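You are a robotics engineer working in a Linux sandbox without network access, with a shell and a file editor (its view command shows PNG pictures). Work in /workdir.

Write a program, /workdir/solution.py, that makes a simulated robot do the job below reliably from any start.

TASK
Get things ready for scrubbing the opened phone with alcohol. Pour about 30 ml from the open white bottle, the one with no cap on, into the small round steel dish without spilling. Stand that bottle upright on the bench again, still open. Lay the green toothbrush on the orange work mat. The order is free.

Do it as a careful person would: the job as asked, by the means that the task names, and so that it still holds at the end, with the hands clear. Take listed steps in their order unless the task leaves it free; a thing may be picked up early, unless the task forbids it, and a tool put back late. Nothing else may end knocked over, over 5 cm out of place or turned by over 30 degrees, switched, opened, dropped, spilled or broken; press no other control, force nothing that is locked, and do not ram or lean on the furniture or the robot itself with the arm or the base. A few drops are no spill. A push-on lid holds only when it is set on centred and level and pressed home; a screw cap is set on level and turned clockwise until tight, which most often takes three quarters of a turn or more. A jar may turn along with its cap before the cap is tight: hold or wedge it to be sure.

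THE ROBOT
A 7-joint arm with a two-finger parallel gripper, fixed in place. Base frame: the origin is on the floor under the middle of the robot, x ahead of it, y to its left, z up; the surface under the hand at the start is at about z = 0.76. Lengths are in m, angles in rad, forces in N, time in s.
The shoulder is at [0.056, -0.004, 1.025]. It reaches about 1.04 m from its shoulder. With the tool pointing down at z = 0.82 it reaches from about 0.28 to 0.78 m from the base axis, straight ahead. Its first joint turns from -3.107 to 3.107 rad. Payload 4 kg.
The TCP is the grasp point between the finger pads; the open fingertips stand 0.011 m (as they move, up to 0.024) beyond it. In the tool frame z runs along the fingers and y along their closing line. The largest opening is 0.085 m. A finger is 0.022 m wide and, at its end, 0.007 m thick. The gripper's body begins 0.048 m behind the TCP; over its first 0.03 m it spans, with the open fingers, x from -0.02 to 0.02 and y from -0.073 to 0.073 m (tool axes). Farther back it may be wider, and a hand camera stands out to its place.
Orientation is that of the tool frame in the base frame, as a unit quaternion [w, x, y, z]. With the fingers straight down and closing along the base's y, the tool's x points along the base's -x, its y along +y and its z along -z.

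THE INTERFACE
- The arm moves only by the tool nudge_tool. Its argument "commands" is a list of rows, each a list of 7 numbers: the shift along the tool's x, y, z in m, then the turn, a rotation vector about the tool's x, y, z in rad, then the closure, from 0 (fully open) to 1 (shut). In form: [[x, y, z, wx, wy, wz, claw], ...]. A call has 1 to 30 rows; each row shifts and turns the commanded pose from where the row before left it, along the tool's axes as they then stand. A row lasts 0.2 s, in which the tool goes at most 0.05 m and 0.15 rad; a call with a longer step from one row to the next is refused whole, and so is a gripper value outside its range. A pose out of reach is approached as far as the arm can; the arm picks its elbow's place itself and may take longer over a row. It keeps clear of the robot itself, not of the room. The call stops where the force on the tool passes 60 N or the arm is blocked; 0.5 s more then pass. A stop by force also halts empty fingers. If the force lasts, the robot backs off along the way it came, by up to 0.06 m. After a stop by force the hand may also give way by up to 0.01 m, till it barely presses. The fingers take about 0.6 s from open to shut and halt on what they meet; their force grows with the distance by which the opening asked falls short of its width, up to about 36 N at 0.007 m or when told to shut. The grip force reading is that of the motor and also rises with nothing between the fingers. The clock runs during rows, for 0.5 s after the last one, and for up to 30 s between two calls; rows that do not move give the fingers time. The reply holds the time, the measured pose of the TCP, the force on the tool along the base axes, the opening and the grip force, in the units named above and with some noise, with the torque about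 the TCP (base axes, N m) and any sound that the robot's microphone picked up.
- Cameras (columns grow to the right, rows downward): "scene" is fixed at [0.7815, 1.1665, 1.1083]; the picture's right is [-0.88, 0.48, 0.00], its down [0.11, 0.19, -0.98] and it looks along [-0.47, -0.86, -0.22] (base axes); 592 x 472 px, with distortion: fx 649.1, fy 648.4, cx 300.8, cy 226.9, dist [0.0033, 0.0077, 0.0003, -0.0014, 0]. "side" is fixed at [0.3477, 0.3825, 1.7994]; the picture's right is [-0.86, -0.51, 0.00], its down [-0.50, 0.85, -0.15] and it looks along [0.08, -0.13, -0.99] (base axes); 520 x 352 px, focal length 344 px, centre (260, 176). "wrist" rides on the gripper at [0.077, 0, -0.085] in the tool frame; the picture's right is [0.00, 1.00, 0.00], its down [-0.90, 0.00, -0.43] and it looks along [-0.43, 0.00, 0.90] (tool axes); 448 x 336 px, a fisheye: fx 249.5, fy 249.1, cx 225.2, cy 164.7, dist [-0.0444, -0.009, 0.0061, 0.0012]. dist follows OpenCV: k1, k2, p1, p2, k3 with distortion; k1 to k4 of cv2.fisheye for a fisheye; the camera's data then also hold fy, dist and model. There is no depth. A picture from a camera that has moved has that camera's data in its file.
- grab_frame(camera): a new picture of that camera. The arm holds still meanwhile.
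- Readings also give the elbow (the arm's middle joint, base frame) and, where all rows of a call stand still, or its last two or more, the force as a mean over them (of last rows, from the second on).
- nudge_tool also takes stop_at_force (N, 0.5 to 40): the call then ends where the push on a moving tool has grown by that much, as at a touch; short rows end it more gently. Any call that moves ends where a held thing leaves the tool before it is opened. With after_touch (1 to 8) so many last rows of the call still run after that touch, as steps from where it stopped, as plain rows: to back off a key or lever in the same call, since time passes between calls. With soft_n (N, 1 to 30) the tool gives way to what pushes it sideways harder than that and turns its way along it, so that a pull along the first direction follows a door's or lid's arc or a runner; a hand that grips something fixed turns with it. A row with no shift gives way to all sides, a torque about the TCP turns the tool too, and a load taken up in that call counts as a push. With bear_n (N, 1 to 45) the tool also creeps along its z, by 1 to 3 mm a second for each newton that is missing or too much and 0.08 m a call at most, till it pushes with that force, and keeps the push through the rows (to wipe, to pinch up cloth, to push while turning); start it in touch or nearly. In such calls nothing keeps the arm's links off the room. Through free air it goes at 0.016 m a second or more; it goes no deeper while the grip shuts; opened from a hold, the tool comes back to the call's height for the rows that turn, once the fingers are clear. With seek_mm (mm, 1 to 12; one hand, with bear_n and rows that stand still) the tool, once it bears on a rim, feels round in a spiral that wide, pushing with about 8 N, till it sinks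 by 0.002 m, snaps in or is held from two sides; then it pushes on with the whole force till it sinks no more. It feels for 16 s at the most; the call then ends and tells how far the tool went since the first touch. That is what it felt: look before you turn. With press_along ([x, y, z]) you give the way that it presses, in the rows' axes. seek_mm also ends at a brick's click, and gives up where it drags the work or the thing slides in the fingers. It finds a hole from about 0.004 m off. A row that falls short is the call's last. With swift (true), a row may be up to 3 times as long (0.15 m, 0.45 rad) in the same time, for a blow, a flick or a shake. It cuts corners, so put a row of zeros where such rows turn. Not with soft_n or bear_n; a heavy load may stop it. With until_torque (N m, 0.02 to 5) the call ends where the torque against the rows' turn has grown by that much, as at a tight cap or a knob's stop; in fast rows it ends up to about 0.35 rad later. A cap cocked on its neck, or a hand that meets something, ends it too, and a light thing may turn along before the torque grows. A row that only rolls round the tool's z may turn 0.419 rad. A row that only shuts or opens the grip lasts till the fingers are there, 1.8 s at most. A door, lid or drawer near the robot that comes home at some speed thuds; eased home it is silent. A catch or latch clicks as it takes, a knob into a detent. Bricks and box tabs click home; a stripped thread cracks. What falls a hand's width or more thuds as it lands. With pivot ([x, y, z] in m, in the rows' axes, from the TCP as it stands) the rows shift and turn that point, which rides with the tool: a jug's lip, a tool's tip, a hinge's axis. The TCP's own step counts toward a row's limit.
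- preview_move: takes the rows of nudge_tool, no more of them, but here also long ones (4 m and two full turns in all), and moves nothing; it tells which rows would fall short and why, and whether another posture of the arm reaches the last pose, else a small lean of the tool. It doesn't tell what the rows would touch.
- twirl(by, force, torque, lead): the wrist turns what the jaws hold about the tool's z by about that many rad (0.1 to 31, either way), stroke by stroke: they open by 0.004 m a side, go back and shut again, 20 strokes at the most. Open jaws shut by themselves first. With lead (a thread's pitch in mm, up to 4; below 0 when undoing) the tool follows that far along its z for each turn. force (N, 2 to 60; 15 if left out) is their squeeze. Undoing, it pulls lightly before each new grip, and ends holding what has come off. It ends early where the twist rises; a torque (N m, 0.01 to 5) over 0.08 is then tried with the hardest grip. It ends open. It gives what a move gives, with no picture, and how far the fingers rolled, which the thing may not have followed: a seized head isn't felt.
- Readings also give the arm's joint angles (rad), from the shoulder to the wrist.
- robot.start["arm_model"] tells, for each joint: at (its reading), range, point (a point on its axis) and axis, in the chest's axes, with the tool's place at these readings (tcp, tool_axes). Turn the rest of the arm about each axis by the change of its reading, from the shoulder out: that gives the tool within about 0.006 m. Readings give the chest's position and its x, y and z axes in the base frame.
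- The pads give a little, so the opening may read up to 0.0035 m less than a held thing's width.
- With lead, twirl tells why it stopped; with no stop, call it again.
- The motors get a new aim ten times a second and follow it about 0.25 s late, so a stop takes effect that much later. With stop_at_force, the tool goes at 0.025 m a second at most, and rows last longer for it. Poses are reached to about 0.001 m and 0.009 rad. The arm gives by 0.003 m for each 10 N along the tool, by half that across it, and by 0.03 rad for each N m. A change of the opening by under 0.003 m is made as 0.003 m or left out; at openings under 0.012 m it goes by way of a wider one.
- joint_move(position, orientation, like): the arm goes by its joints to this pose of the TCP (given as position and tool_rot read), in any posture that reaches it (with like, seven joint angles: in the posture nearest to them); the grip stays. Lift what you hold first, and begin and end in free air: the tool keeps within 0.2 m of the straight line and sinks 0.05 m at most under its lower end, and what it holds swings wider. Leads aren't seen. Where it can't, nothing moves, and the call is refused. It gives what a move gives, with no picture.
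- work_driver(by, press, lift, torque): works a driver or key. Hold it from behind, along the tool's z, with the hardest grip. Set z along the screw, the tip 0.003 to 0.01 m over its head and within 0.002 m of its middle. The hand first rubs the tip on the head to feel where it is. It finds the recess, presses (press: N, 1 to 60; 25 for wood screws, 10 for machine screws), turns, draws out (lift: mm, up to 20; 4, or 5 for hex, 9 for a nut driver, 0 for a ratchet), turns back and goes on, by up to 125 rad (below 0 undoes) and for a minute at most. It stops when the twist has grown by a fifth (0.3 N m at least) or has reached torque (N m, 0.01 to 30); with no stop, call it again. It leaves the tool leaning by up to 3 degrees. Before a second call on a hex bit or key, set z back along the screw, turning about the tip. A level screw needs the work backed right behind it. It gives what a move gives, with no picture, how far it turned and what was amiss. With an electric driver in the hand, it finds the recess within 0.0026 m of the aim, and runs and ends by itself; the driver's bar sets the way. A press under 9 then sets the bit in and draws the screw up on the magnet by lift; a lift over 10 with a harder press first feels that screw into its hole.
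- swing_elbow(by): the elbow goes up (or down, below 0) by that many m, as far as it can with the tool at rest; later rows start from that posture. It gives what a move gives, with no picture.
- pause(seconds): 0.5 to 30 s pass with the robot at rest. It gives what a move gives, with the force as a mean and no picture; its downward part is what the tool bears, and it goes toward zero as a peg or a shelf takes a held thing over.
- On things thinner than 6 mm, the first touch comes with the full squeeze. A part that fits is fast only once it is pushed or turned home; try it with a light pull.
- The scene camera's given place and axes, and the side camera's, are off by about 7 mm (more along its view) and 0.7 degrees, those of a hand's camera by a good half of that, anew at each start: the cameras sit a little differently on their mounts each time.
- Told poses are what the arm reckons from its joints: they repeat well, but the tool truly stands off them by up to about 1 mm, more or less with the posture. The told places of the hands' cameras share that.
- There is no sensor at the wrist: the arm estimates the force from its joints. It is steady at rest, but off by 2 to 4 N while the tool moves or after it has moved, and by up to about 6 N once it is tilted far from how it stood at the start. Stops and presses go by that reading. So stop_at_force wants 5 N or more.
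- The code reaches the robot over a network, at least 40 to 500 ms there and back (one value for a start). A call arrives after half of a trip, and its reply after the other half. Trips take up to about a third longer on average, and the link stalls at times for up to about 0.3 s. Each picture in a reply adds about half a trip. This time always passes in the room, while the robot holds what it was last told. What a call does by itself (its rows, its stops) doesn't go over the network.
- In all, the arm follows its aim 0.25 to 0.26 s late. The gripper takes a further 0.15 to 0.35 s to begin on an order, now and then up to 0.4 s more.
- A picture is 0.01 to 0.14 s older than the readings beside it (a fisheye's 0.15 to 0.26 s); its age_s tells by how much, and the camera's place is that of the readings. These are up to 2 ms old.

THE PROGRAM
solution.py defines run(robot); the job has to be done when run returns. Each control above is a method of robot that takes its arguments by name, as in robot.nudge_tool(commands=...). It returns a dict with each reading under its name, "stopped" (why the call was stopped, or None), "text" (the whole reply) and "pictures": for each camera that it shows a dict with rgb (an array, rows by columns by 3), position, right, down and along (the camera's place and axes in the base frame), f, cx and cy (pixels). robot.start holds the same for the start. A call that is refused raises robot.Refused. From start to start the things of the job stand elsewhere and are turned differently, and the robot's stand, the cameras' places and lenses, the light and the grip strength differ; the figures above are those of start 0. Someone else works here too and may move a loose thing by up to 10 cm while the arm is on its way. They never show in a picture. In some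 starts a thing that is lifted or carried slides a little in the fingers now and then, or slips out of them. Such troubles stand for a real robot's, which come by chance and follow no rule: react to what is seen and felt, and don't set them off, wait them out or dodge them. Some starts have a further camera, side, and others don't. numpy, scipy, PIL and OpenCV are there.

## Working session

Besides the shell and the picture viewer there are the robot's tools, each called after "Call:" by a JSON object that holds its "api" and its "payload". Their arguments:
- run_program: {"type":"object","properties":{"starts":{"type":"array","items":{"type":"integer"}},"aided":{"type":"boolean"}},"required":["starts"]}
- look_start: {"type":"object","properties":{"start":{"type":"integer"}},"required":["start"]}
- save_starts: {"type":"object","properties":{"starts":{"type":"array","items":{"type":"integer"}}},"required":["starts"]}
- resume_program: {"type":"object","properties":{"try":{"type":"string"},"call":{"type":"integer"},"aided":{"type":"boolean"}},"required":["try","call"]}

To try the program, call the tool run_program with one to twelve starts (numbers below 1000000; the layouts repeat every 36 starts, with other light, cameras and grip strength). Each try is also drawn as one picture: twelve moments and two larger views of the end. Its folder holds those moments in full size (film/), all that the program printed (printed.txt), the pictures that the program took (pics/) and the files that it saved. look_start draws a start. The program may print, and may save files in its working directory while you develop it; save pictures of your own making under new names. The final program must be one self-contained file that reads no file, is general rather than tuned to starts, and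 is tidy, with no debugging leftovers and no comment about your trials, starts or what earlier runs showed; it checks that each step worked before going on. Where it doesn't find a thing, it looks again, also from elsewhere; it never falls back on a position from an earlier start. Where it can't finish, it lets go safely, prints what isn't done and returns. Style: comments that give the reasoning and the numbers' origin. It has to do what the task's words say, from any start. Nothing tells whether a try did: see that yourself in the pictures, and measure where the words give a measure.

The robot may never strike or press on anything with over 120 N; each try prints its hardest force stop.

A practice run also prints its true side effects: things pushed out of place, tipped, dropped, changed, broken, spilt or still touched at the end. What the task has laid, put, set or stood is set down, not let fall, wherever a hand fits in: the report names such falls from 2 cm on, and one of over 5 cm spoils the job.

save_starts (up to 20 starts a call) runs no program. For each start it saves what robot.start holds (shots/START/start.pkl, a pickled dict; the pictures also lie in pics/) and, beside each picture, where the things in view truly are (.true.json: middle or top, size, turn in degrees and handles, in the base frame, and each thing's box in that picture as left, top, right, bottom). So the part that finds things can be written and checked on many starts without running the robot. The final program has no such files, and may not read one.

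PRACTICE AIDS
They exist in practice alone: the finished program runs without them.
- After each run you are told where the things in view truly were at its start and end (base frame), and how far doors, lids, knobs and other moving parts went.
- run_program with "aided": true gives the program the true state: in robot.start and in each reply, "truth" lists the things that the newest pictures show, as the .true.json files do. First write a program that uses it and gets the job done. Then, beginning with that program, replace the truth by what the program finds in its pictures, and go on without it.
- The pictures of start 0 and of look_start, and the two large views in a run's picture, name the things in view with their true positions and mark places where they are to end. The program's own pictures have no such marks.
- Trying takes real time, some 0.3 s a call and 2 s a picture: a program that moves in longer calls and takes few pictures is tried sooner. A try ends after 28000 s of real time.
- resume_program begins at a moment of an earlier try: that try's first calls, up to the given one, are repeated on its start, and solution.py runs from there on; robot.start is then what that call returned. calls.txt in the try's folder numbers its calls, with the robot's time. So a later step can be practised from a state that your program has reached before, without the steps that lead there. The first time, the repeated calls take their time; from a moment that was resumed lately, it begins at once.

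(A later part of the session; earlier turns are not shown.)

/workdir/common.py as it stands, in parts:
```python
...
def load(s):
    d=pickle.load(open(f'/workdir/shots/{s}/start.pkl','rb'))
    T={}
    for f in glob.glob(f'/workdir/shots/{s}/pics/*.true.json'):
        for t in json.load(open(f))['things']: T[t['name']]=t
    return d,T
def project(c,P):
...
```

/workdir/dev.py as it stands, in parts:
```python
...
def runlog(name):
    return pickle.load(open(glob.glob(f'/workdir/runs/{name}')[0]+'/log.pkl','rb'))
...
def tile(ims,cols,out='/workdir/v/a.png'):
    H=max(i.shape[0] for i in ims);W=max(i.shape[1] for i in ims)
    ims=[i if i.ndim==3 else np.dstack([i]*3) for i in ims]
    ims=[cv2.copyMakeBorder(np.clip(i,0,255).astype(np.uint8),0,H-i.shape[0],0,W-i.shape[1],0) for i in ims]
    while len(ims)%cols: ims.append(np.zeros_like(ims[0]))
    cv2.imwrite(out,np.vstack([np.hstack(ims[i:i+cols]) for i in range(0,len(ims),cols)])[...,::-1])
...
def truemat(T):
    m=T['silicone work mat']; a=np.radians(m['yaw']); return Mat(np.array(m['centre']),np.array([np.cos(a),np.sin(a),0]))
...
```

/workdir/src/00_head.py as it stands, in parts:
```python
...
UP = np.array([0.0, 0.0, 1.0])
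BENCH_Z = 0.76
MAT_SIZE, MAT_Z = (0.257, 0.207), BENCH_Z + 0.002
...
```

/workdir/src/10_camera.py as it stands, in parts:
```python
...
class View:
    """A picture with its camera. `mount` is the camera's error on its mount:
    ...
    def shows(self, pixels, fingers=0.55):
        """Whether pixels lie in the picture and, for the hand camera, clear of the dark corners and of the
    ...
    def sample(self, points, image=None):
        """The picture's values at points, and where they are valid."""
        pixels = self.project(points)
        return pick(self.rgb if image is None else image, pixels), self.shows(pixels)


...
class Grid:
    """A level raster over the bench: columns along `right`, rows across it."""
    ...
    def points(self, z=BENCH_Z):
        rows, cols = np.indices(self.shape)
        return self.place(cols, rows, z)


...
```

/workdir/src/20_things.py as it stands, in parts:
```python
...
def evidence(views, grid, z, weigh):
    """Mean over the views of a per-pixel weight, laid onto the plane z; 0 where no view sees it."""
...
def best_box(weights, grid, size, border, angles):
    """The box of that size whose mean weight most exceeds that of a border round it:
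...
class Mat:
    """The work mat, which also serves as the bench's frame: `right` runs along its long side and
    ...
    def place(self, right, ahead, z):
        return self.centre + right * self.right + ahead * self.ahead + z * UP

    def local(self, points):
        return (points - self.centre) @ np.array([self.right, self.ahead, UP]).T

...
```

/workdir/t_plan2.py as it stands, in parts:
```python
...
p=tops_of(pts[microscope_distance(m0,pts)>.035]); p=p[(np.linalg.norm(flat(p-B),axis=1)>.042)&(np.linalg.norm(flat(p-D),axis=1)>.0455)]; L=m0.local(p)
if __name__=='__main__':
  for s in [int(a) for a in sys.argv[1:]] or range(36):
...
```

View /workdir/v/a.png

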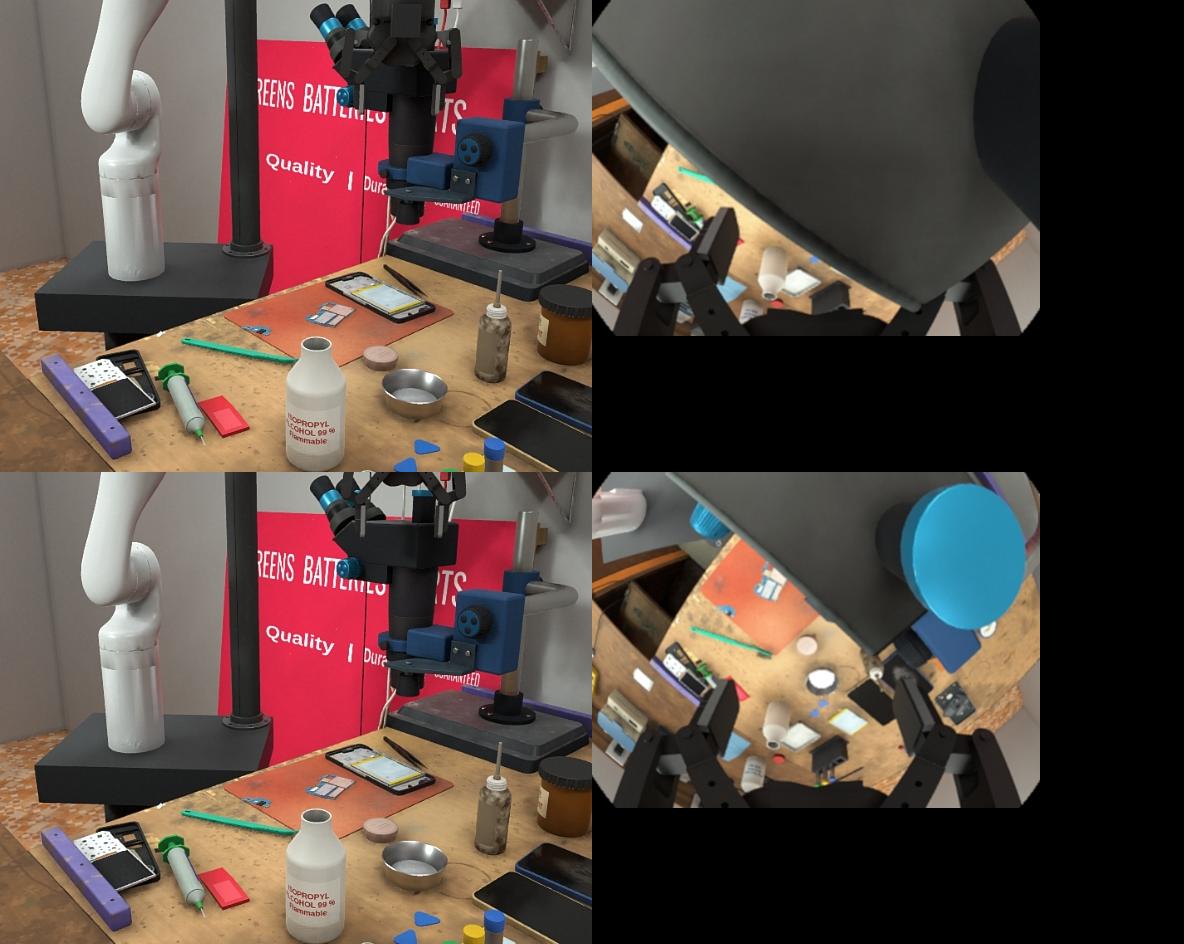

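Call:
{"api": "save_starts", "payload": {"starts": [1000,1001,1002,1003,1004,1005,1006,1007,1008,1009,1010,1011,1012,1013,1014,1015,1016,1017,1018,1019]}}

```text
shots/1000: start.pkl, pics/000_scene.true.json, pics/000_wrist.true.json, pics/000_side.true.json
shots/1001: start.pkl, pics/000_scene.true.json, pics/000_wrist.true.json, pics/000_side.true.json
shots/1002: start.pkl, pics/000_scene.true.json, pics/000_wrist.true.json, pics/000_side.true.json
shots/1003: start.pkl, pics/000_scene.true.json, pics/000_wrist.true.json, pics/000_side.true.json
shots/1004: start.pkl, pics/000_scene.true.json, pics/000_wrist.true.json, pics/000_side.true.json
shots/1005: start.pkl, pics/000_scene.true.json, pics/000_wrist.true.json, pics/000_side.true.json
shots/1006: start.pkl, pics/000_scene.true.json, pics/000_wrist.true.json, pics/000_side.true.json
shots/1007: start.pkl, pics/000_scene.true.json, pics/000_wrist.true.json, pics/000_side.true.json
shots/1008: start.pkl, pics/000_scene.true.json, pics/000_wrist.true.json, pics/000_side.true.json
shots/1009: start.pkl, pics/000_scene.true.json, pics/000_wrist.true.json, pics/000_side.true.json
shots/1010: start.pkl, pics/000_scene.true.json, pics/000_wrist.true.json, pics/000_side.true.json
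shots/1011: start.pkl, pics/000_scene.true.json, pics/000_wrist.true.json, pics/000_side.true.json
shots/1012: start.pkl, pics/000_scene.true.json, pics/000_wrist.true.json, pics/000_side.true.json
shots/1013: start.pkl, pics/000_scene.true.json, pics/000_wrist.true.json, pics/000_side.true.json
shots/1014: start.pkl, pics/000_scene.true.json, pics/000_wrist.true.json, pics/000_side.true.json
shots/1015: start.pkl, pics/000_scene.true.json, pics/000_wrist.true.json, pics/000_side.true.json
shots/1016: start.pkl, pics/000_scene.true.json, pics/000_wrist.true.json, pics/000_side.true.json
shots/1017: start.pkl, pics/000_scene.true.json, pics/000_wrist.true.json, pics/000_side.true.json
shots/1018: start.pkl, pics/000_scene.true.json, pics/000_wrist.true.json, pics/000_side.true.json
shots/1019: start.pkl, pics/000_scene.true.json, pics/000_wrist.true.json, pics/000_side.true.json
```

Call:
{"api": "save_starts", "payload": {"starts": [1020,1021,1022,1023,1024,1025,1026,1027,1028,1029,1030,1031,1032,1033,1034,1035,1036,1037,1038,1039]}}

```text
shots/1020: start.pkl, pics/000_scene.true.json, pics/000_wrist.true.json, pics/000_side.true.json
shots/1021: start.pkl, pics/000_scene.true.json, pics/000_wrist.true.json, pics/000_side.true.json
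shots/1022: start.pkl, pics/000_scene.true.json, pics/000_wrist.true.json, pics/000_side.true.json
shots/1023: start.pkl, pics/000_scene.true.json, pics/000_wrist.true.json, pics/000_side.true.json
shots/1024: start.pkl, pics/000_scene.true.json, pics/000_wrist.true.json, pics/000_side.true.json
shots/1025: start.pkl, pics/000_scene.true.json, pics/000_wrist.true.json, pics/000_side.true.json
shots/1026: start.pkl, pics/000_scene.true.json, pics/000_wrist.true.json, pics/000_side.true.json
shots/1027: start.pkl, pics/000_scene.true.json, pics/000_wrist.true.json, pics/000_side.true.json
shots/1028: start.pkl, pics/000_scene.true.json, pics/000_wrist.true.json, pics/000_side.true.json
shots/1029: start.pkl, pics/000_scene.true.json, pics/000_wrist.true.json, pics/000_side.true.json
shots/1030: start.pkl, pics/000_scene.true.json, pics/000_wrist.true.json, pics/000_side.true.json
shots/1031: start.pkl, pics/000_scene.true.json, pics/000_wrist.true.json, pics/000_side.true.json
shots/1032: start.pkl, pics/000_scene.true.json, pics/000_wrist.true.json, pics/000_side.true.json
shots/1033: start.pkl, pics/000_scene.true.json, pics/000_wrist.true.json, pics/000_side.true.json
shots/1034: start.pkl, pics/000_scene.true.json, pics/000_wrist.true.json, pics/000_side.true.json
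shots/1035: start.pkl, pics/000_scene.true.json, pics/000_wrist.true.json, pics/000_side.true.json
shots/1036: start.pkl, pics/000_scene.true.json, pics/000_wrist.true.json, pics/000_side.true.json
shots/1037: start.pkl, pics/000_scene.true.json, pics/000_wrist.true.json, pics/000_side.true.json
shots/1038: start.pkl, pics/000_scene.true.json, pics/000_wrist.true.json, pics/000_side.true.json
shots/1039: start.pkl, pics/000_scene.true.json, pics/000_wrist.true.json, pics/000_side.true.json
```

Call:
{"api": "save_starts", "payload": {"starts": [1040,1041,1042,1043,1044,1045,1046,1047,1048,1049,1050,1051,1052,1053,1054,1055,1056,1057,1058,1059]}}

```text
shots/1040: start.pkl, pics/000_scene.true.json, pics/000_wrist.true.json, pics/000_side.true.json
shots/1041: start.pkl, pics/000_scene.true.json, pics/000_wrist.true.json, pics/000_side.true.json
shots/1042: start.pkl, pics/000_scene.true.json, pics/000_wrist.true.json, pics/000_side.true.json
shots/1043: start.pkl, pics/000_scene.true.json, pics/000_wrist.true.json, pics/000_side.true.json
shots/1044: start.pkl, pics/000_scene.true.json, pics/000_wrist.true.json, pics/000_side.true.json
shots/1045: start.pkl, pics/000_scene.true.json, pics/000_wrist.true.json, pics/000_side.true.json
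shots/1046: start.pkl, pics/000_scene.true.json, pics/000_wrist.true.json, pics/000_side.true.json
shots/1047: start.pkl, pics/000_scene.true.json, pics/000_wrist.true.json, pics/000_side.true.json
shots/1048: start.pkl, pics/000_scene.true.json, pics/000_wrist.true.json, pics/000_side.true.json
shots/1049: start.pkl, pics/000_scene.true.json, pics/000_wrist.true.json, pics/000_side.true.json
shots/1050: start.pkl, pics/000_scene.true.json, pics/000_wrist.true.json, pics/000_side.true.json
shots/1051: start.pkl, pics/000_scene.true.json, pics/000_wrist.true.json, pics/000_side.true.json
shots/1052: start.pkl, pics/000_scene.true.json, pics/000_wrist.true.json, pics/000_side.true.json
shots/1053: start.pkl, pics/000_scene.true.json, pics/000_wrist.true.json, pics/000_side.true.json
shots/1054: start.pkl, pics/000_scene.true.json, pics/000_wrist.true.json, pics/000_side.true.json
shots/1055: start.pkl, pics/000_scene.true.json, pics/000_wrist.true.json, pics/000_side.true.json
shots/1056: start.pkl, pics/000_scene.true.json, pics/000_wrist.true.json, pics/000_side.true.json
shots/1057: start.pkl, pics/000_scene.true.json, pics/000_wrist.true.json, pics/000_side.true.json
shots/1058: start.pkl, pics/000_scene.true.json, pics/000_wrist.true.json, pics/000_side.true.json
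shots/1059: start.pkl, pics/000_scene.true.json, pics/000_wrist.true.json, pics/000_side.true.json
```

```bash
cd /workdir; cat common.py; cat > t_mat3.py <<'E'
exec(open('dev.py').read())
from common import load
import os
def contrast(views):
    grid = Grid(np.zeros(3), (1.9, 1.9), 0.01)
    c0, centre, _ = best_box(evidence(views, grid, BENCH_Z, orangeness), grid, MAT_SIZE, 0.04, np.radians(range(0, 180, 10)))
    grid = Grid(centre, (0.46, 0.46), 0.003)
    c,ce,al=best_box(evidence(views, grid, BENCH_Z, orangeness), grid, MAT_SIZE, 0.018,np.radians(range(180)))
    return c,Mat(ce,al)
ref={}
S=sorted(int(s) for s in os.listdir('shots'))
for s in S:
    d,T=load(s)
    if 'silicone work mat' not in T: print(s,'no mat truth'); continue
    m=truemat(T); P=d['pictures']
    row=[]
    for names in (('scene','wrist'),('scene',),('wrist',)):
        c,f=contrast([View(P[n]) for n in names])
        row.append((c,np.linalg.norm(f.centre-m.centre)*1000,np.degrees(f.heading-m.heading),*(m.local(f.centre)[:2]*1000)))
    if row[0][0]<0.75 or row[0][1]>25 or abs(row[0][2])>5:
        print(s,s%36,' | '.join('%.2f %3.0f %4.0f (%3.0f,%3.0f)'%r for r in row), m.local(np.array(d['position'])).round(2))
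print(len(S))
E
python t_mat3.py
```

```text
import pickle,json,glob,numpy as np,cv2
def load(s):
    d=pickle.load(open(f'/workdir/shots/{s}/start.pkl','rb'))
    T={}
    for f in glob.glob(f'/workdir/shots/{s}/pics/*.true.json'):
        for t in json.load(open(f))['things']: T[t['name']]=t
    return d,T
def project(c,P):
    P=np.asarray(P,float); q=P-np.asarray(c['position'])
    x=q@np.asarray(c['right']);y=q@np.asarray(c['down']);z=q@np.asarray(c['along'])
    fy=c.get('fy',c['f'])
    if c.get('model')=='fisheye':
        r=np.hypot(x,y)+1e-12; th=np.arctan2(r,z); k=c['dist']; t2=th*th
        td=th*(1+t2*(k[0]+t2*(k[1]+t2*(k[2]+t2*k[3]))))
        return np.stack([c['f']*td*x/r+c['cx'],fy*td*y/r+c['cy']],-1)
    z=np.maximum(z,1e-6);a=x/z;b=y/z
    if 'dist' in c:
        k1,k2,p1,p2,k3=c['dist'];r2=a*a+b*b;g=1+r2*(k1+r2*(k2+r2*k3))
        a,b=a*g+2*p1*a*b+p2*(r2+2*a*a),b*g+p1*(r2+2*b*b)+2*p2*a*b
    return np.stack([c['f']*a+c['cx'],fy*b+c['cy']],-1)
def benchframe(T):
    a=np.radians(T['repair bench']['yaw']); o=np.array(T['repair bench']['top'][:2])
    return o,np.array([np.cos(a),np.sin(a)]),np.array([-np.sin(a),np.cos(a)])
3 3 1.22  30    1 ( 29, -8) | 1.27  33    1 ( 32, -8) | 0.50  65  -65 ( 65,  9) [0.27 0.08 1.04]
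5 5 1.14  32   -2 ( 21, 23) | 1.19  32   -2 ( 21, 23) | 0.45 216   34 (216,-10) [ 0.5  -0.17  1.02]
8 8 0.90  10   -5 ( 10,  2) | 0.91  23   -4 ( 14, 18) | 1.05   9   -0 ( -8, -4) [-0.12 -0.24  1.04]
13 13 0.91  31   -2 ( 31, -2) | 0.88  32   -6 ( 32, -2) | 1.41   8   -0 ( -7, -4) [ 0.04 -0.03  1.08]
26 26 0.98  27   -4 ( -2, 26) | 1.07  29   -4 ( -2, 29) | 0.90   1    1 ( -1, -1) [ 0.3  -0.09  0.98]
28 28 1.02  44    2 ( 30,-33) | 1.29  43    1 ( 30,-31) | 1.14   3    1 (  2, -2) [-0.14 -0.24  1.07]
1001 29 1.21  32    2 (  8,-31) | 1.35  27    1 ( 11,-25) | 0.85   3    1 (  2, -1) [-0.   -0.27  1.08]
1002 30 0.97  36   -4 ( 32, 17) | 1.01  37   -4 ( 33, 17) | 0.63   2   -0 (  0, -2) [0.36 0.01 1.11]
1003 31 0.94  11    6 (  2,-10) | 1.06  22   -0 (  3,-22) | 1.04   1   -0 ( -0, -1) [-0.04 -0.13  1.12]
1010 2 1.12  26    1 (-24,  9) | 1.25  26   -0 (-24,  9) | 0.54  30   90 (-19, 22) [-0.25  0.06  0.99]
1012 4 0.76  39    1 (-10, 37) | 1.07  39   -1 (-13, 36) | 0.91   5   -0 ( -1, -5) [-0.08 -0.16  1.2 ]
1014 6 0.80  42   -1 ( 12,-40) | 1.05  50  -91 ( 46,-20) | 0.78   7   -0 (  3, -6) [-0.14 -0.19  1.2 ]
1019 11 0.96  13   -7 ( 12,  4) | 0.91  17   -5 ( 14,  9) | 1.17   6    1 ( -1, -6) [0.09 0.02 1.02]
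1038 30 0.68   6   -1 (  4,  4) | 1.19   6   -1 (  4,  4) | 0.28 351  124 ( 23,-350) [-0.11 -0.11  1.12]
1043 35 1.17  35   -0 ( 35,  2) | 1.19  36   -0 ( 36,  2) | 1.47   2   -0 ( -2, -0) [ 0.13 -0.11  1.05]
1048 4 1.29  26   -0 ( 24, 10) | 1.35  26   -0 ( 24, 10) | 0.51   5   -1 ( -4, -3) [0.27 0.06 1.02]
100
```

```bash
cd /workdir; cat > t_st.py <<'E'
exec(open('dev.py').read())
from common import load
import os
S=sorted(int(s) for s in os.listdir('shots'))
rows=[]
for s in S:
    d,T=load(s); m=truemat(T)
    w,x,y,z=d['tool_rot']; R=Rot.from_quat([x,y,z,w]).as_matrix()
    p=m.local(np.array(d['position']))
    camdir=np.degrees(np.arctan2(R[1,0],R[0,0])-m.heading); camdir=(camdir+180)%360-180
    rows.append((s,s%36,*p,camdir,np.degrees(np.arccos(-R[2,2])),np.degrees(np.arctan2(m.centre[1],m.centre[0])-m.heading),*d['position']))
rows=np.array(rows)
print('bearing-heading',rows[:,7].min(),rows[:,7].max(),'tilt',rows[:,6].max())
for r in rows[np.argsort(rows[:,2])]:
    if r[2]<0.06: print('%5d %2d  %.3f %.3f %.3f cam %4.0f tilt %2.0f | base %.2f %.2f %.2f'%(*r[:7],*r[8:]))
print(rows[:,2:5].min(0),rows[:,2:5].max(0))
for n in ['017_start74','017_start60']:
    log=runlog(n); print(n,log[0][2]['position'])
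E
python t_st.py
```

```text
bearing-heading -2.2268449720158072 21.412948895977216 tilt 0.5729530205544993
 1046  2  -0.254 0.063 0.993 cam  137 tilt  0 | base 0.12 0.57 0.99
 1010  2  -0.251 0.058 0.993 cam  137 tilt  0 | base 0.12 0.57 0.99
   14 14  -0.214 -0.275 1.075 cam -178 tilt  0 | base 0.35 0.34 1.08
 1025 17  -0.203 -0.260 1.048 cam  137 tilt  0 | base 0.06 0.46 1.05
   16 16  -0.193 -0.269 1.083 cam  137 tilt  0 | base 0.06 0.37 1.08
 1033 25  -0.169 -0.272 1.031 cam  137 tilt  0 | base 0.04 0.46 1.03
 1016  8  -0.142 -0.250 1.027 cam  137 tilt  0 | base 0.08 0.45 1.03
 1014  6  -0.142 -0.185 1.203 cam  137 tilt  0 | base 0.12 0.36 1.20
   27 27  -0.140 -0.164 1.203 cam  137 tilt  0 | base 0.07 0.37 1.20
 1004 32  -0.139 -0.206 1.203 cam  137 tilt  0 | base 0.00 0.38 1.20
   28 28  -0.139 -0.241 1.071 cam  137 tilt  0 | base 0.12 0.42 1.07
   25 25  -0.138 -0.254 1.024 cam  137 tilt  0 | base 0.08 0.45 1.02
    8  8  -0.125 -0.237 1.045 cam  137 tilt  0 | base 0.10 0.45 1.04
 1009  1  -0.122 -0.239 1.123 cam  137 tilt  0 | base 0.03 0.38 1.12
   32 32  -0.112 -0.179 1.203 cam  137 tilt  0 | base 0.04 0.37 1.20
 1038 30  -0.108 -0.106 1.124 cam  137 tilt  0 | base 0.10 0.42 1.12
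 1028 20  -0.102 -0.222 1.018 cam  137 tilt  0 | base 0.05 0.37 1.02
 1034 26  -0.097 -0.104 1.122 cam  137 tilt  0 | base 0.21 0.31 1.12
   11 11  -0.089 -0.161 1.204 cam  137 tilt  0 | base 0.07 0.37 1.20
 1000 28  -0.086 -0.282 1.053 cam  137 tilt  0 | base 0.13 0.35 1.05
 1012  4  -0.084 -0.156 1.203 cam  137 tilt  0 | base 0.08 0.37 1.20
 1057 13  -0.073 -0.187 1.203 cam  137 tilt  0 | base 0.03 0.37 1.20
    7  7  -0.054 -0.189 1.123 cam -133 tilt  0 | base 0.36 -0.11 1.12
 1029 21  -0.046 -0.184 0.994 cam  137 tilt  0 | base 0.12 0.36 0.99
 1003 31  -0.041 -0.131 1.123 cam  137 tilt  0 | base 0.13 0.35 1.12
   36  0  -0.031 -0.256 1.037 cam  137 tilt  0 | base 0.08 0.37 1.04
 1018 10  -0.026 -0.183 1.030 cam  137 tilt  0 | base 0.13 0.41 1.03
 1024 16  -0.023 -0.196 1.032 cam  137 tilt  0 | base 0.23 0.30 1.03
   22 22  -0.023 -0.070 1.084 cam  137 tilt  0 | base 0.25 0.38 1.08
 1052  8  -0.016 -0.271 1.120 cam  137 tilt  0 | base 0.15 0.35 1.12
 1015  7  -0.016 -0.170 1.112 cam -133 tilt  0 | base 0.34 -0.15 1.11
   23 23  -0.015 -0.118 1.029 cam  137 tilt  0 | base 0.26 0.38 1.03
 1011  3  -0.005 -0.137 1.025 cam  137 tilt  0 | base 0.11 0.36 1.02
 1005 33  -0.005 -0.094 1.066 cam  137 tilt  0 | base 0.18 0.42 1.07
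 1026 18  -0.003 -0.136 1.046 cam  137 tilt  0 | base 0.18 0.43 1.05
 1001 29  -0.001 -0.266 1.079 cam  137 tilt  0 | base 0.16 0.34 1.08
 1036 28  -0.001 -0.166 1.067 cam  137 tilt  0 | base 0.27 0.37 1.07
 1008  0  0.002 -0.123 1.044 cam  137 tilt  0 | base 0.20 0.43 1.04
   37  1  0.029 -0.107 1.118 cam  137 tilt  0 | base 0.23 0.35 1.12
 1032 24  0.033 0.041 1.080 cam  137 tilt  0 | base 0.30 0.35 1.08
 1027 19  0.037 -0.078 1.089 cam  137 tilt  0 | base 0.22 0.40 1.09
   13 13  0.039 -0.027 1.078 cam  137 tilt  0 | base 0.22 0.40 1.08
[-0.2539 -0.2816  0.9834] [0.4982 0.0769 1.2036]
017_start74 [0.087, 0.3664, 1.2028]
017_start60 [0.2375, 0.4088, 1.0445]
```

```bash
cd /workdir; cat > t_v.py <<'E'
exec(open('dev.py').read())
from common import load
ims=[]
for s in map(int,sys.argv[1:]):
    d,T=load(s); P=d['pictures']
    ims+=[cv2.resize(P[n]['rgb'],(448,336)) for n in ('scene','wrist','side') if n in P]
    print(s,np.round(d['joint angles'],2),d['elbow'])
tile(ims,3)
E
python t_v.py 1010 1046 1038 1034
```

```text
1010 [ 1.59  0.67  0.27  1.09 -0.17  1.41  1.79] [0.06, 0.262, 1.354]
1046 [ 1.46  0.68 -0.    1.05  0.    1.41  1.68] [0.095, 0.2619, 1.3521]
1038 [ 1.48  0.26  0.01  1.31 -0.    1.57  1.67] [0.0738, 0.1062, 1.4322]
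1034 [1.11 0.08 0.   1.54 0.   1.53 2.04] [0.0791, 0.0261, 1.4439]
```

View /workdir/v/a.png

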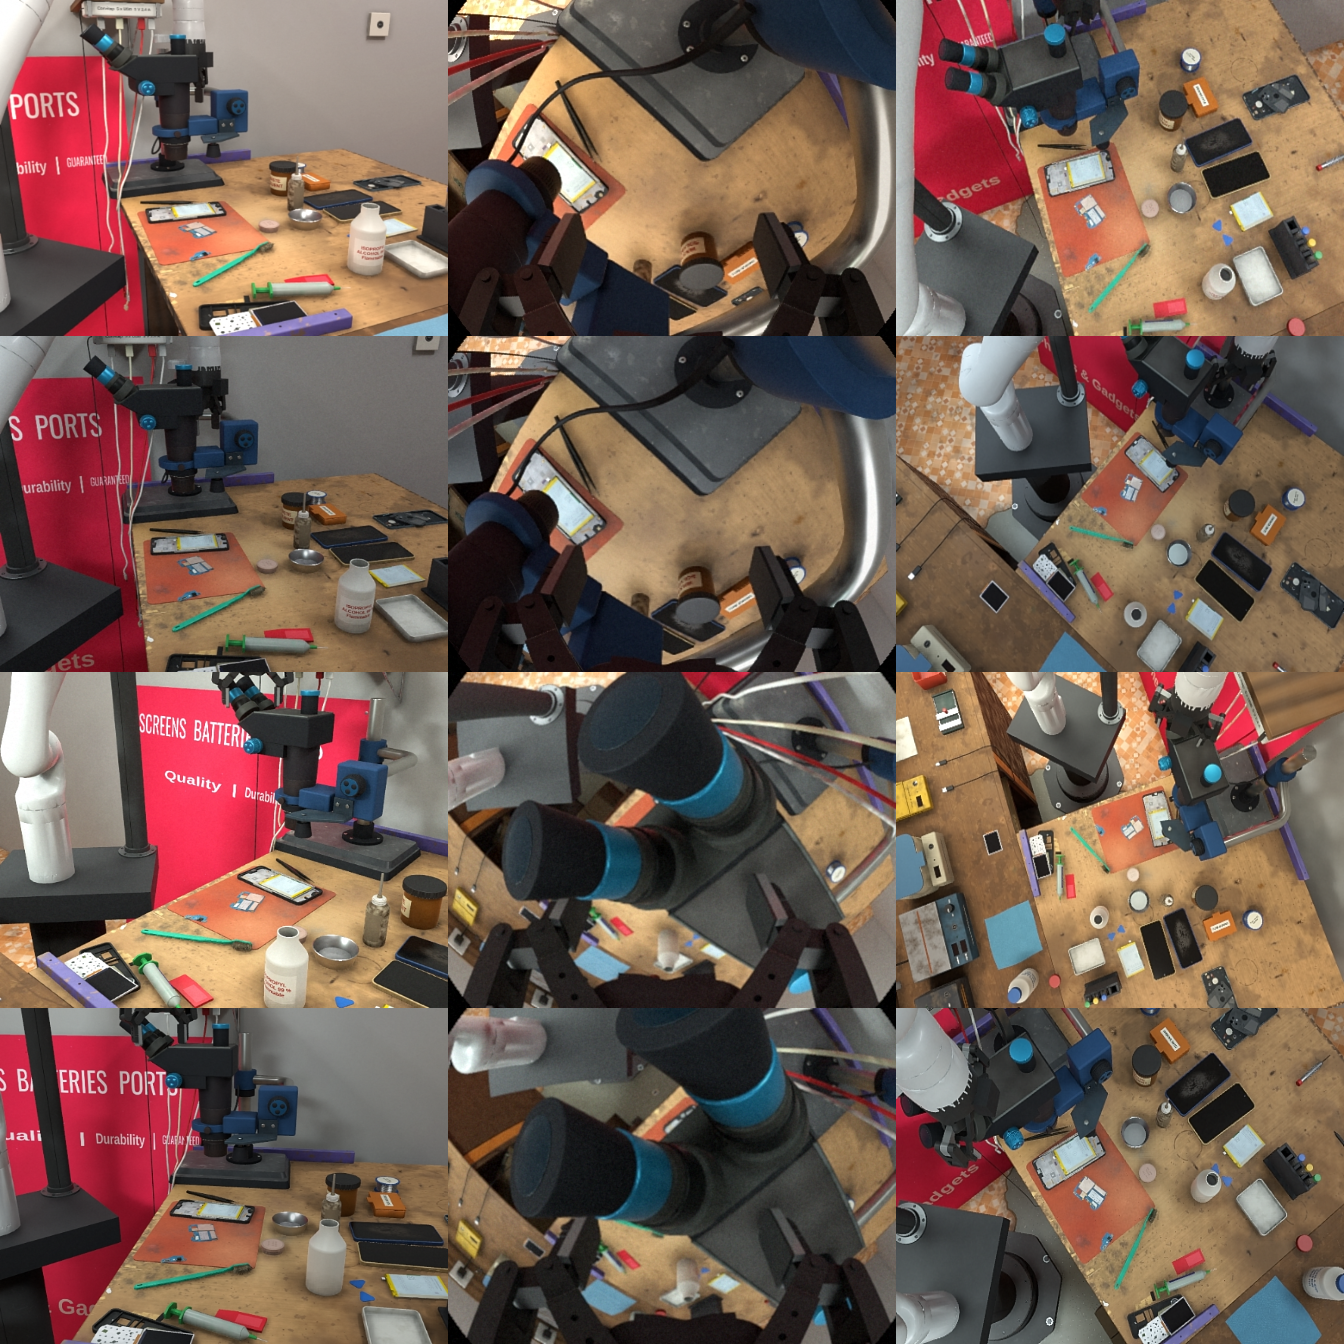

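```bash
cd /workdir; cat > t_n.py <<'E'
exec(open('dev.py').read())
from common import load
import os
S=sorted(int(s) for s in os.listdir('shots'))
seen={}
for s in S:
    d,T=load(s); m=truemat(T)
    for n,t in T.items():
        p=np.array(t.get('centre',t.get('top',[0,0,0])))
        if p[2]>0.95: seen.setdefault(n,(m.local(p).round(3),t.get('size'),round(t.get('yaw',0)-np.degrees(m.heading))))
for n,v in seen.items(): print(n,v)
E
python t_n.py; cat > t_v2.py <<'E'
exec(open('dev.py').read())
from common import load
import os
S=sorted(int(s) for s in os.listdir('shots'))
out=[]
for s in S:
    d,T=load(s); m=truemat(T)
    for n in ('scene','side'):
        if n not in d['pictures']: continue
        V=View(d['pictures'][n]); pts=np.array([m.place(-0.25,0.06,z) for z in (1.3,1.5,1.6)]+[m.place(-0.45,0.06,1.4)])
        out.append((V.shows(V.project(pts)).sum(),s,n))
out.sort(reverse=True); print(out[:12])
ims=[]
for c,s,n in out[:6]:
    d,T=load(s); m=truemat(T); V=View(d['pictures'][n]); im=V.rgb.copy()
    px=V.project(np.array([m.place(-0.25,0.06,z) for z in np.arange(1.0,1.7,0.1)]))
    for p in px: cv2.circle(im,tuple(p.astype(int).tolist()),3,(0,255,0),-1)
    ims.append(cv2.resize(im,(448,336)))
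tile(ims,3)
E
python t_v2.py
```

```text
zoom knob (array([-0.078, -0.075,  1.045]), None, -43)
microscope head (array([-0.135, -0.034,  1.034]), None, -43)
focus knob (array([-0.107,  0.119,  0.995]), None, -43)
white usb plug (array([-0.246, -0.028,  1.176]), [0.008, 0.015, 0.026], -88)
cream usb plug (array([-0.243, -0.096,  1.176]), [0.008, 0.015, 0.026], -88)
red usb plug (array([-0.244, -0.05 ,  1.176]), [0.008, 0.015, 0.026], -88)
microscope boom (array([-0.213,  0.094,  0.987]), None, -43)
[(np.int64(1), 1051, 'side'), (np.int64(1), 1051, 'scene'), (np.int64(1), 1042, 'scene'), (np.int64(1), 1038, 'side'), (np.int64(1), 1030, 'scene'), (np.int64(1), 1014, 'side'), (np.int64(1), 1012, 'scene'), (np.int64(1), 1011, 'scene'), (np.int64(1), 1008, 'scene'), (np.int64(1), 1001, 'side'), (np.int64(1), 32, 'side'), (np.int64(1), 29, 'side')]
```

View /workdir/v/a.png

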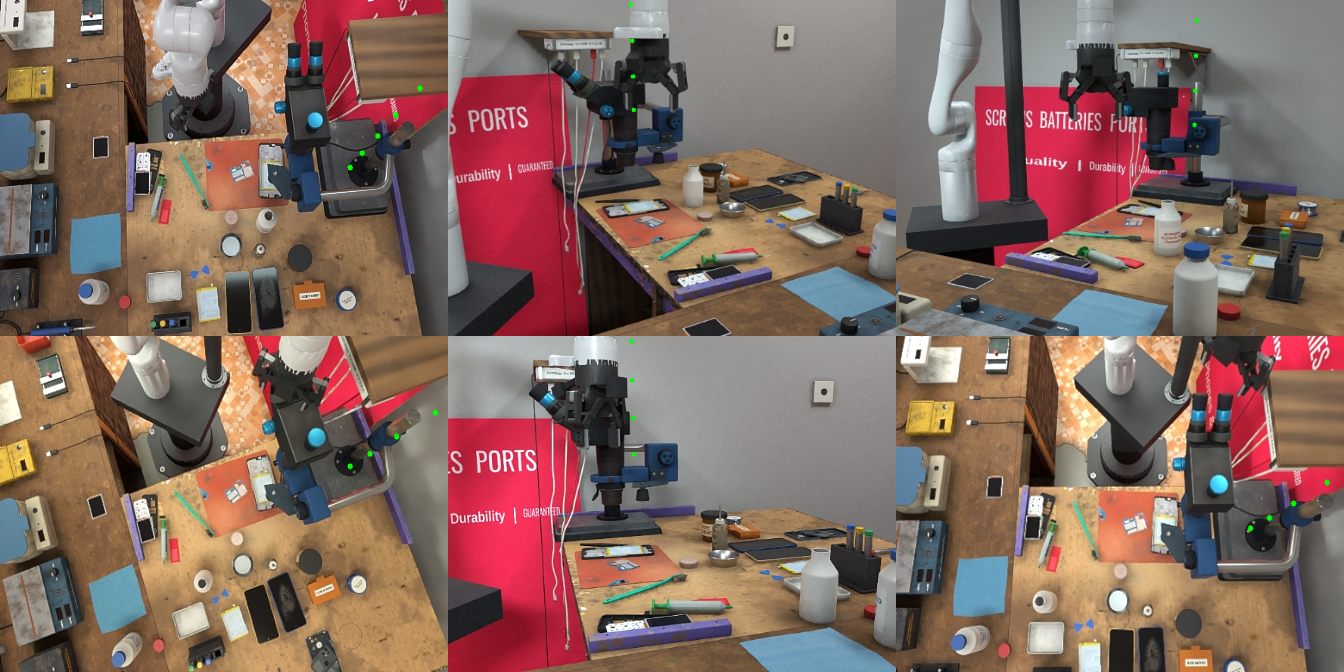

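```bash
cd /workdir; cat > t_sh.py <<'E'
exec(open('dev.py').read())
from common import load
import os
S=sorted(int(s) for s in os.listdir('shots'))
D={s:load(s) for s in S}
print('no side:',[s for s in S if 'side' not in D[s][0]['pictures']])
def refined(s,n):
    # camera turned so that the mat and the knobs fall on their true boxes
    d,T=D[s]; pic=d['pictures'][n]
    th=json.load(open(f'shots/{s}/pics/000_{n}.true.json'))['things']
    P=[];Q=[]
    for t in th:
        b=t.get('box'); 
        if b is None or 'centre' not in t: continue
        if max(b[2]-b[0],b[3]-b[1])<45 and min(b[:2])>1 and b[2]<pic['rgb'].shape[1]-2 and b[3]<pic['rgb'].shape[0]-2:
            P.append(t['centre']);Q.append([(b[0]+b[2])/2,(b[1]+b[3])/2])
    if len(P)<6: return None
    P=np.array(P);Q=np.array(Q)
    r=least_squares(lambda m:np.r_[(View(pic,m).project(P)-Q).ravel(),m/0.01],np.zeros(6),loss='soft_l1',x_scale=.01)
    return View(pic,r.x)
if __name__=='__main__':
    print(json.load(open('shots/1038/pics/000_side.true.json'))['things'][0])
    V={(s,n):refined(s,n) for s in S for n in ('side','scene') if n in D[s][0]['pictures']}
    M={s:truemat(D[s][1]) for s in S}
    pickle.dump(({k:(v.pic,v.at,v.axes) for k,v in V.items() if v},{s:(m.centre,m.right) for s,m in M.items()}),open('fixed.pkl','wb'))
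    ims=[]
    for z in (0.99,1.10,1.245):
        st=[]
        for (s,n),v in V.items():
            if n!='side' or v is None: continue
            g=Grid(M[s].place(-0.25,0,0),(.5,.6),.001,M[s].right)
            c,ok=v.sample(g.points(z)); st.append(np.where(ok[...,None],c,np.nan).astype(np.float32))
        im=np.nan_to_num(np.nanmedian(st,0))[::-1].copy()*1.4
        for x in range(0,500,50): cv2.line(im,(x,0),(x,600),(0,200,0),1); cv2.putText(im,'%.2f'%(x/1000-.5),(x+1,12),0,.35,(255,255,0))
        for y in range(0,600,50): cv2.line(im,(0,y),(500,y),(0,200,0),1); cv2.putText(im,'%.2f'%(.3-y/1000),(1,y+24),0,.35,(255,255,0))
        ims.append(im)
    tile(ims,3)
E
python t_sh.py 2>&1 | grep -v Warn
```

```text
  im=np.nan_to_num(np.nanmedian(st,0))[::-1].copy()*1.4
no side: []
{'name': 'alcohol refill bottle', 'centre': [0.528, 0.417, 0.817], 'size': [0.054, 0.054, 0.115], 'yaw': 36.0, 'tilt': 0, 'foot_top_z': [0.76, 0.875], 'box': [225, 245, 247, 269]}
```

View /workdir/v/a.png

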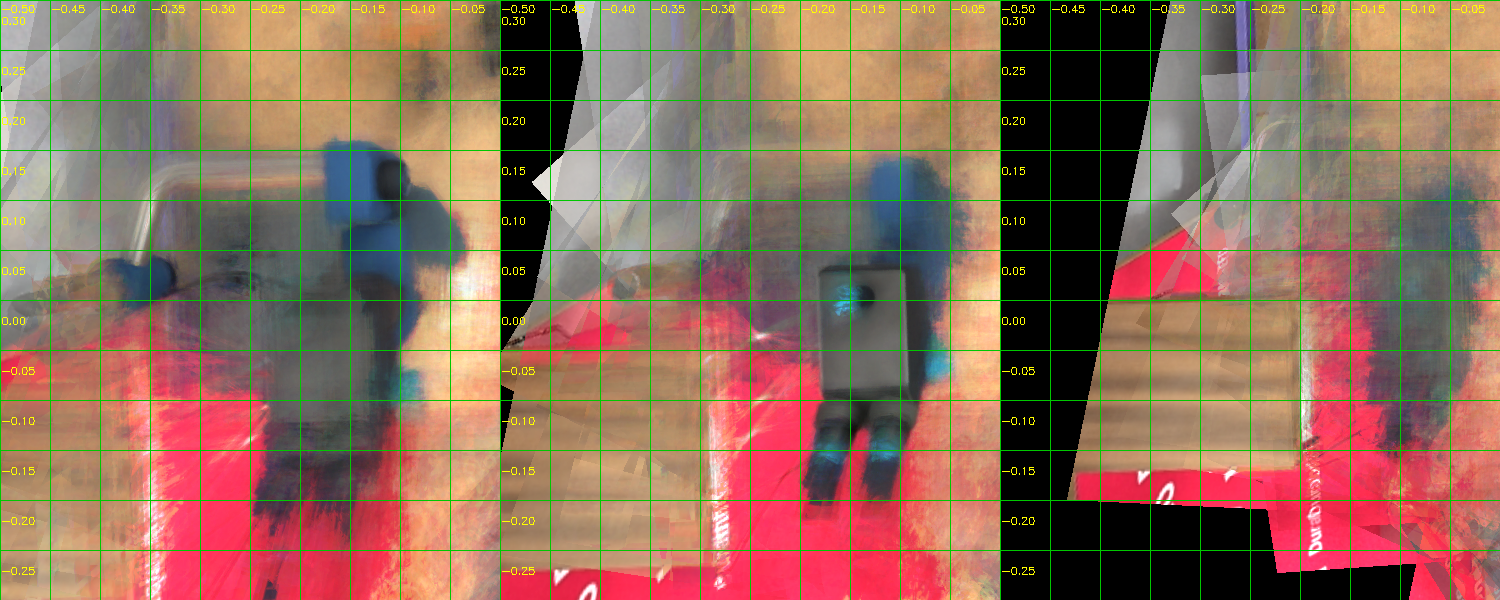

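```bash
cd /workdir; cat > t_sh2.py <<'E'
exec(open('dev.py').read())
import warnings; warnings.simplefilter('ignore')
Vs,Ms=pickle.load(open('fixed.pkl','rb'))
V={}
for k,(pic,at,axes) in Vs.items():
    v=View(pic); v.at,v.axes=at,axes; V[k]=v
M={s:Mat(*m) for s,m in Ms.items()}
ims=[]
for x in (-0.135,-0.225,-0.36):
    st=[]
    a,z=np.meshgrid(np.arange(-.25,.25,.001),np.arange(1.35,.85,-.001))
    for (s,n),v in V.items():
        if n!='scene': continue
        P=M[s].centre+x*M[s].right+a[...,None]*M[s].ahead+z[...,None]*UP
        c,ok=v.sample(P); st.append(np.where(ok[...,None],c,np.nan).astype(np.float32))
    im=np.nan_to_num(np.nanmedian(st,0)).copy()*1.4
    for i in range(0,500,50):
        cv2.line(im,(i,0),(i,500),(0,200,0),1); cv2.putText(im,'%.2f'%(i/1000-.25),(i+1,496),0,.35,(255,255,0))
        cv2.line(im,(0,i),(500,i),(0,200,0),1); cv2.putText(im,'%.2f'%(1.35-i/1000),(1,i+10),0,.35,(255,255,0))
    ims.append(im)
tile(ims,3)
E
python t_sh2.py
```

```text
(no output)
```

View /workdir/v/a.png

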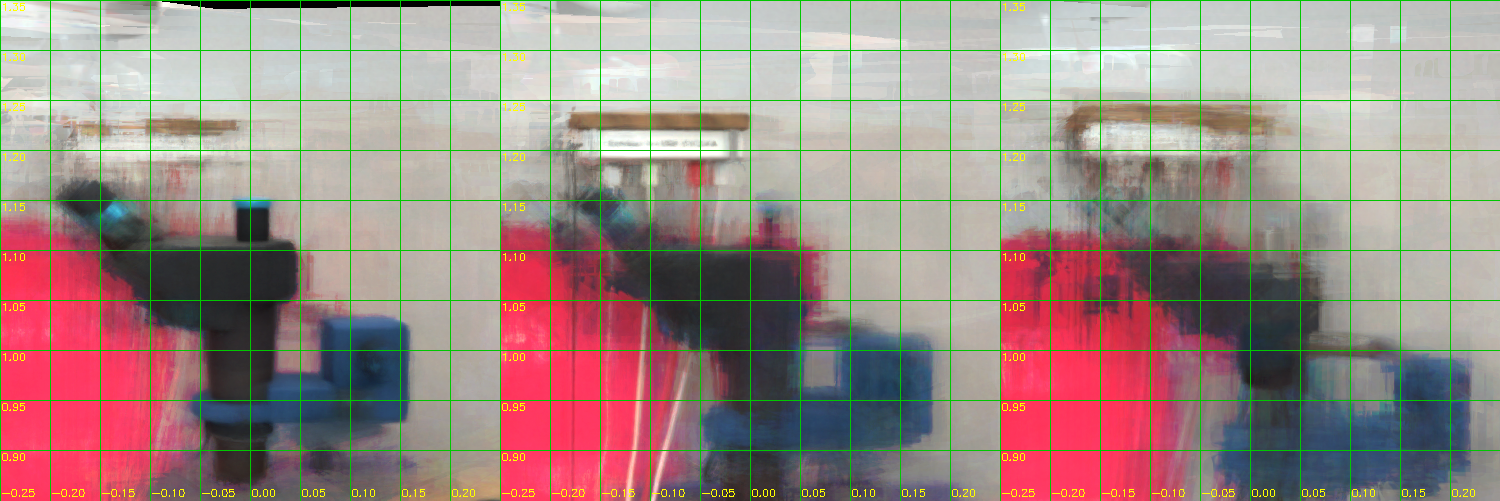

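```bash
cd /workdir; cat > t_mat4.py <<'E'
exec(open('dev.py').read())
from common import load
import os
def contrast(views):
    grid = Grid(np.zeros(3), (1.9, 1.9), 0.01)
    c0, centre, _ = best_box(evidence(views, grid, BENCH_Z, orangeness), grid, MAT_SIZE, 0.04, np.radians(range(0, 180, 10)))
    grid = Grid(centre, (0.46, 0.46), 0.003)
    c,ce,al=best_box(evidence(views, grid, BENCH_Z, orangeness), grid, MAT_SIZE, 0.018,np.arctan2(centre[1],centre[0])+np.radians(range(45,135)))
    return c,Mat(ce,al)
S=sorted(int(s) for s in os.listdir('shots'))
combos=(('scene','wrist'),('scene',),('wrist',),('side',),('side','wrist'),('scene','side','wrist'))
R={c:[] for c in combos}
for s in S:
    d,T=load(s); m=truemat(T); P=d['pictures']
    for names in combos:
        c,f=contrast([View(P[n]) for n in names])
        R[names].append((s,c,*(m.local(f.centre)[:2]*1000),np.degrees(f.heading-m.heading)))
R={k:np.array(v) for k,v in R.items()}
pickle.dump(R,open('materr.pkl','wb'))
for k,v in R.items():
    ok=v[:,1]>0.6; e=np.hypot(v[ok,2],v[ok,3])
    print(k,ok.sum(),'min c %.2f'%v[:,1].min(),'mean',v[ok,2:].mean(0).round(1),'sd',v[ok,2:].std(0).round(1),'err pct',np.percentile(e,[50,90,100]).round(0),'ang max',np.abs(v[ok,4]).max().round(0))
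E
python t_mat4.py
```

```text
('scene', 'wrist') 100 min c 0.68 mean [ 4.3 -0.6  0. ] sd [10.7 10.5  1.7] err pct [10. 26. 44.] ang max 7.0
('scene',) 100 min c 0.77 mean [ 2.7 -1.1 -0.3] sd [14.3 12.7  1.3] err pct [15. 29. 43.] ang max 6.0
('wrist',) 88 min c 0.27 mean [ 4.4 -8.6 -0.9] sd [26.1 53.2 12.3] err pct [  7.  11. 559.] ang max 116.0
('side',) 100 min c 0.81 mean [ 2.3 -1.2  0.3] sd [6.6 5.1 0.6] err pct [ 7. 13. 35.] ang max 4.0
('side', 'wrist') 100 min c 0.80 mean [ 2.  -1.1  0.3] sd [4.4 4.2 0.7] err pct [ 5. 10. 14.] ang max 3.0
('scene', 'side', 'wrist') 100 min c 0.78 mean [ 3.1 -0.8  0.4] sd [6.5 4.8 1. ] err pct [ 5. 13. 32.] ang max 4.0
```

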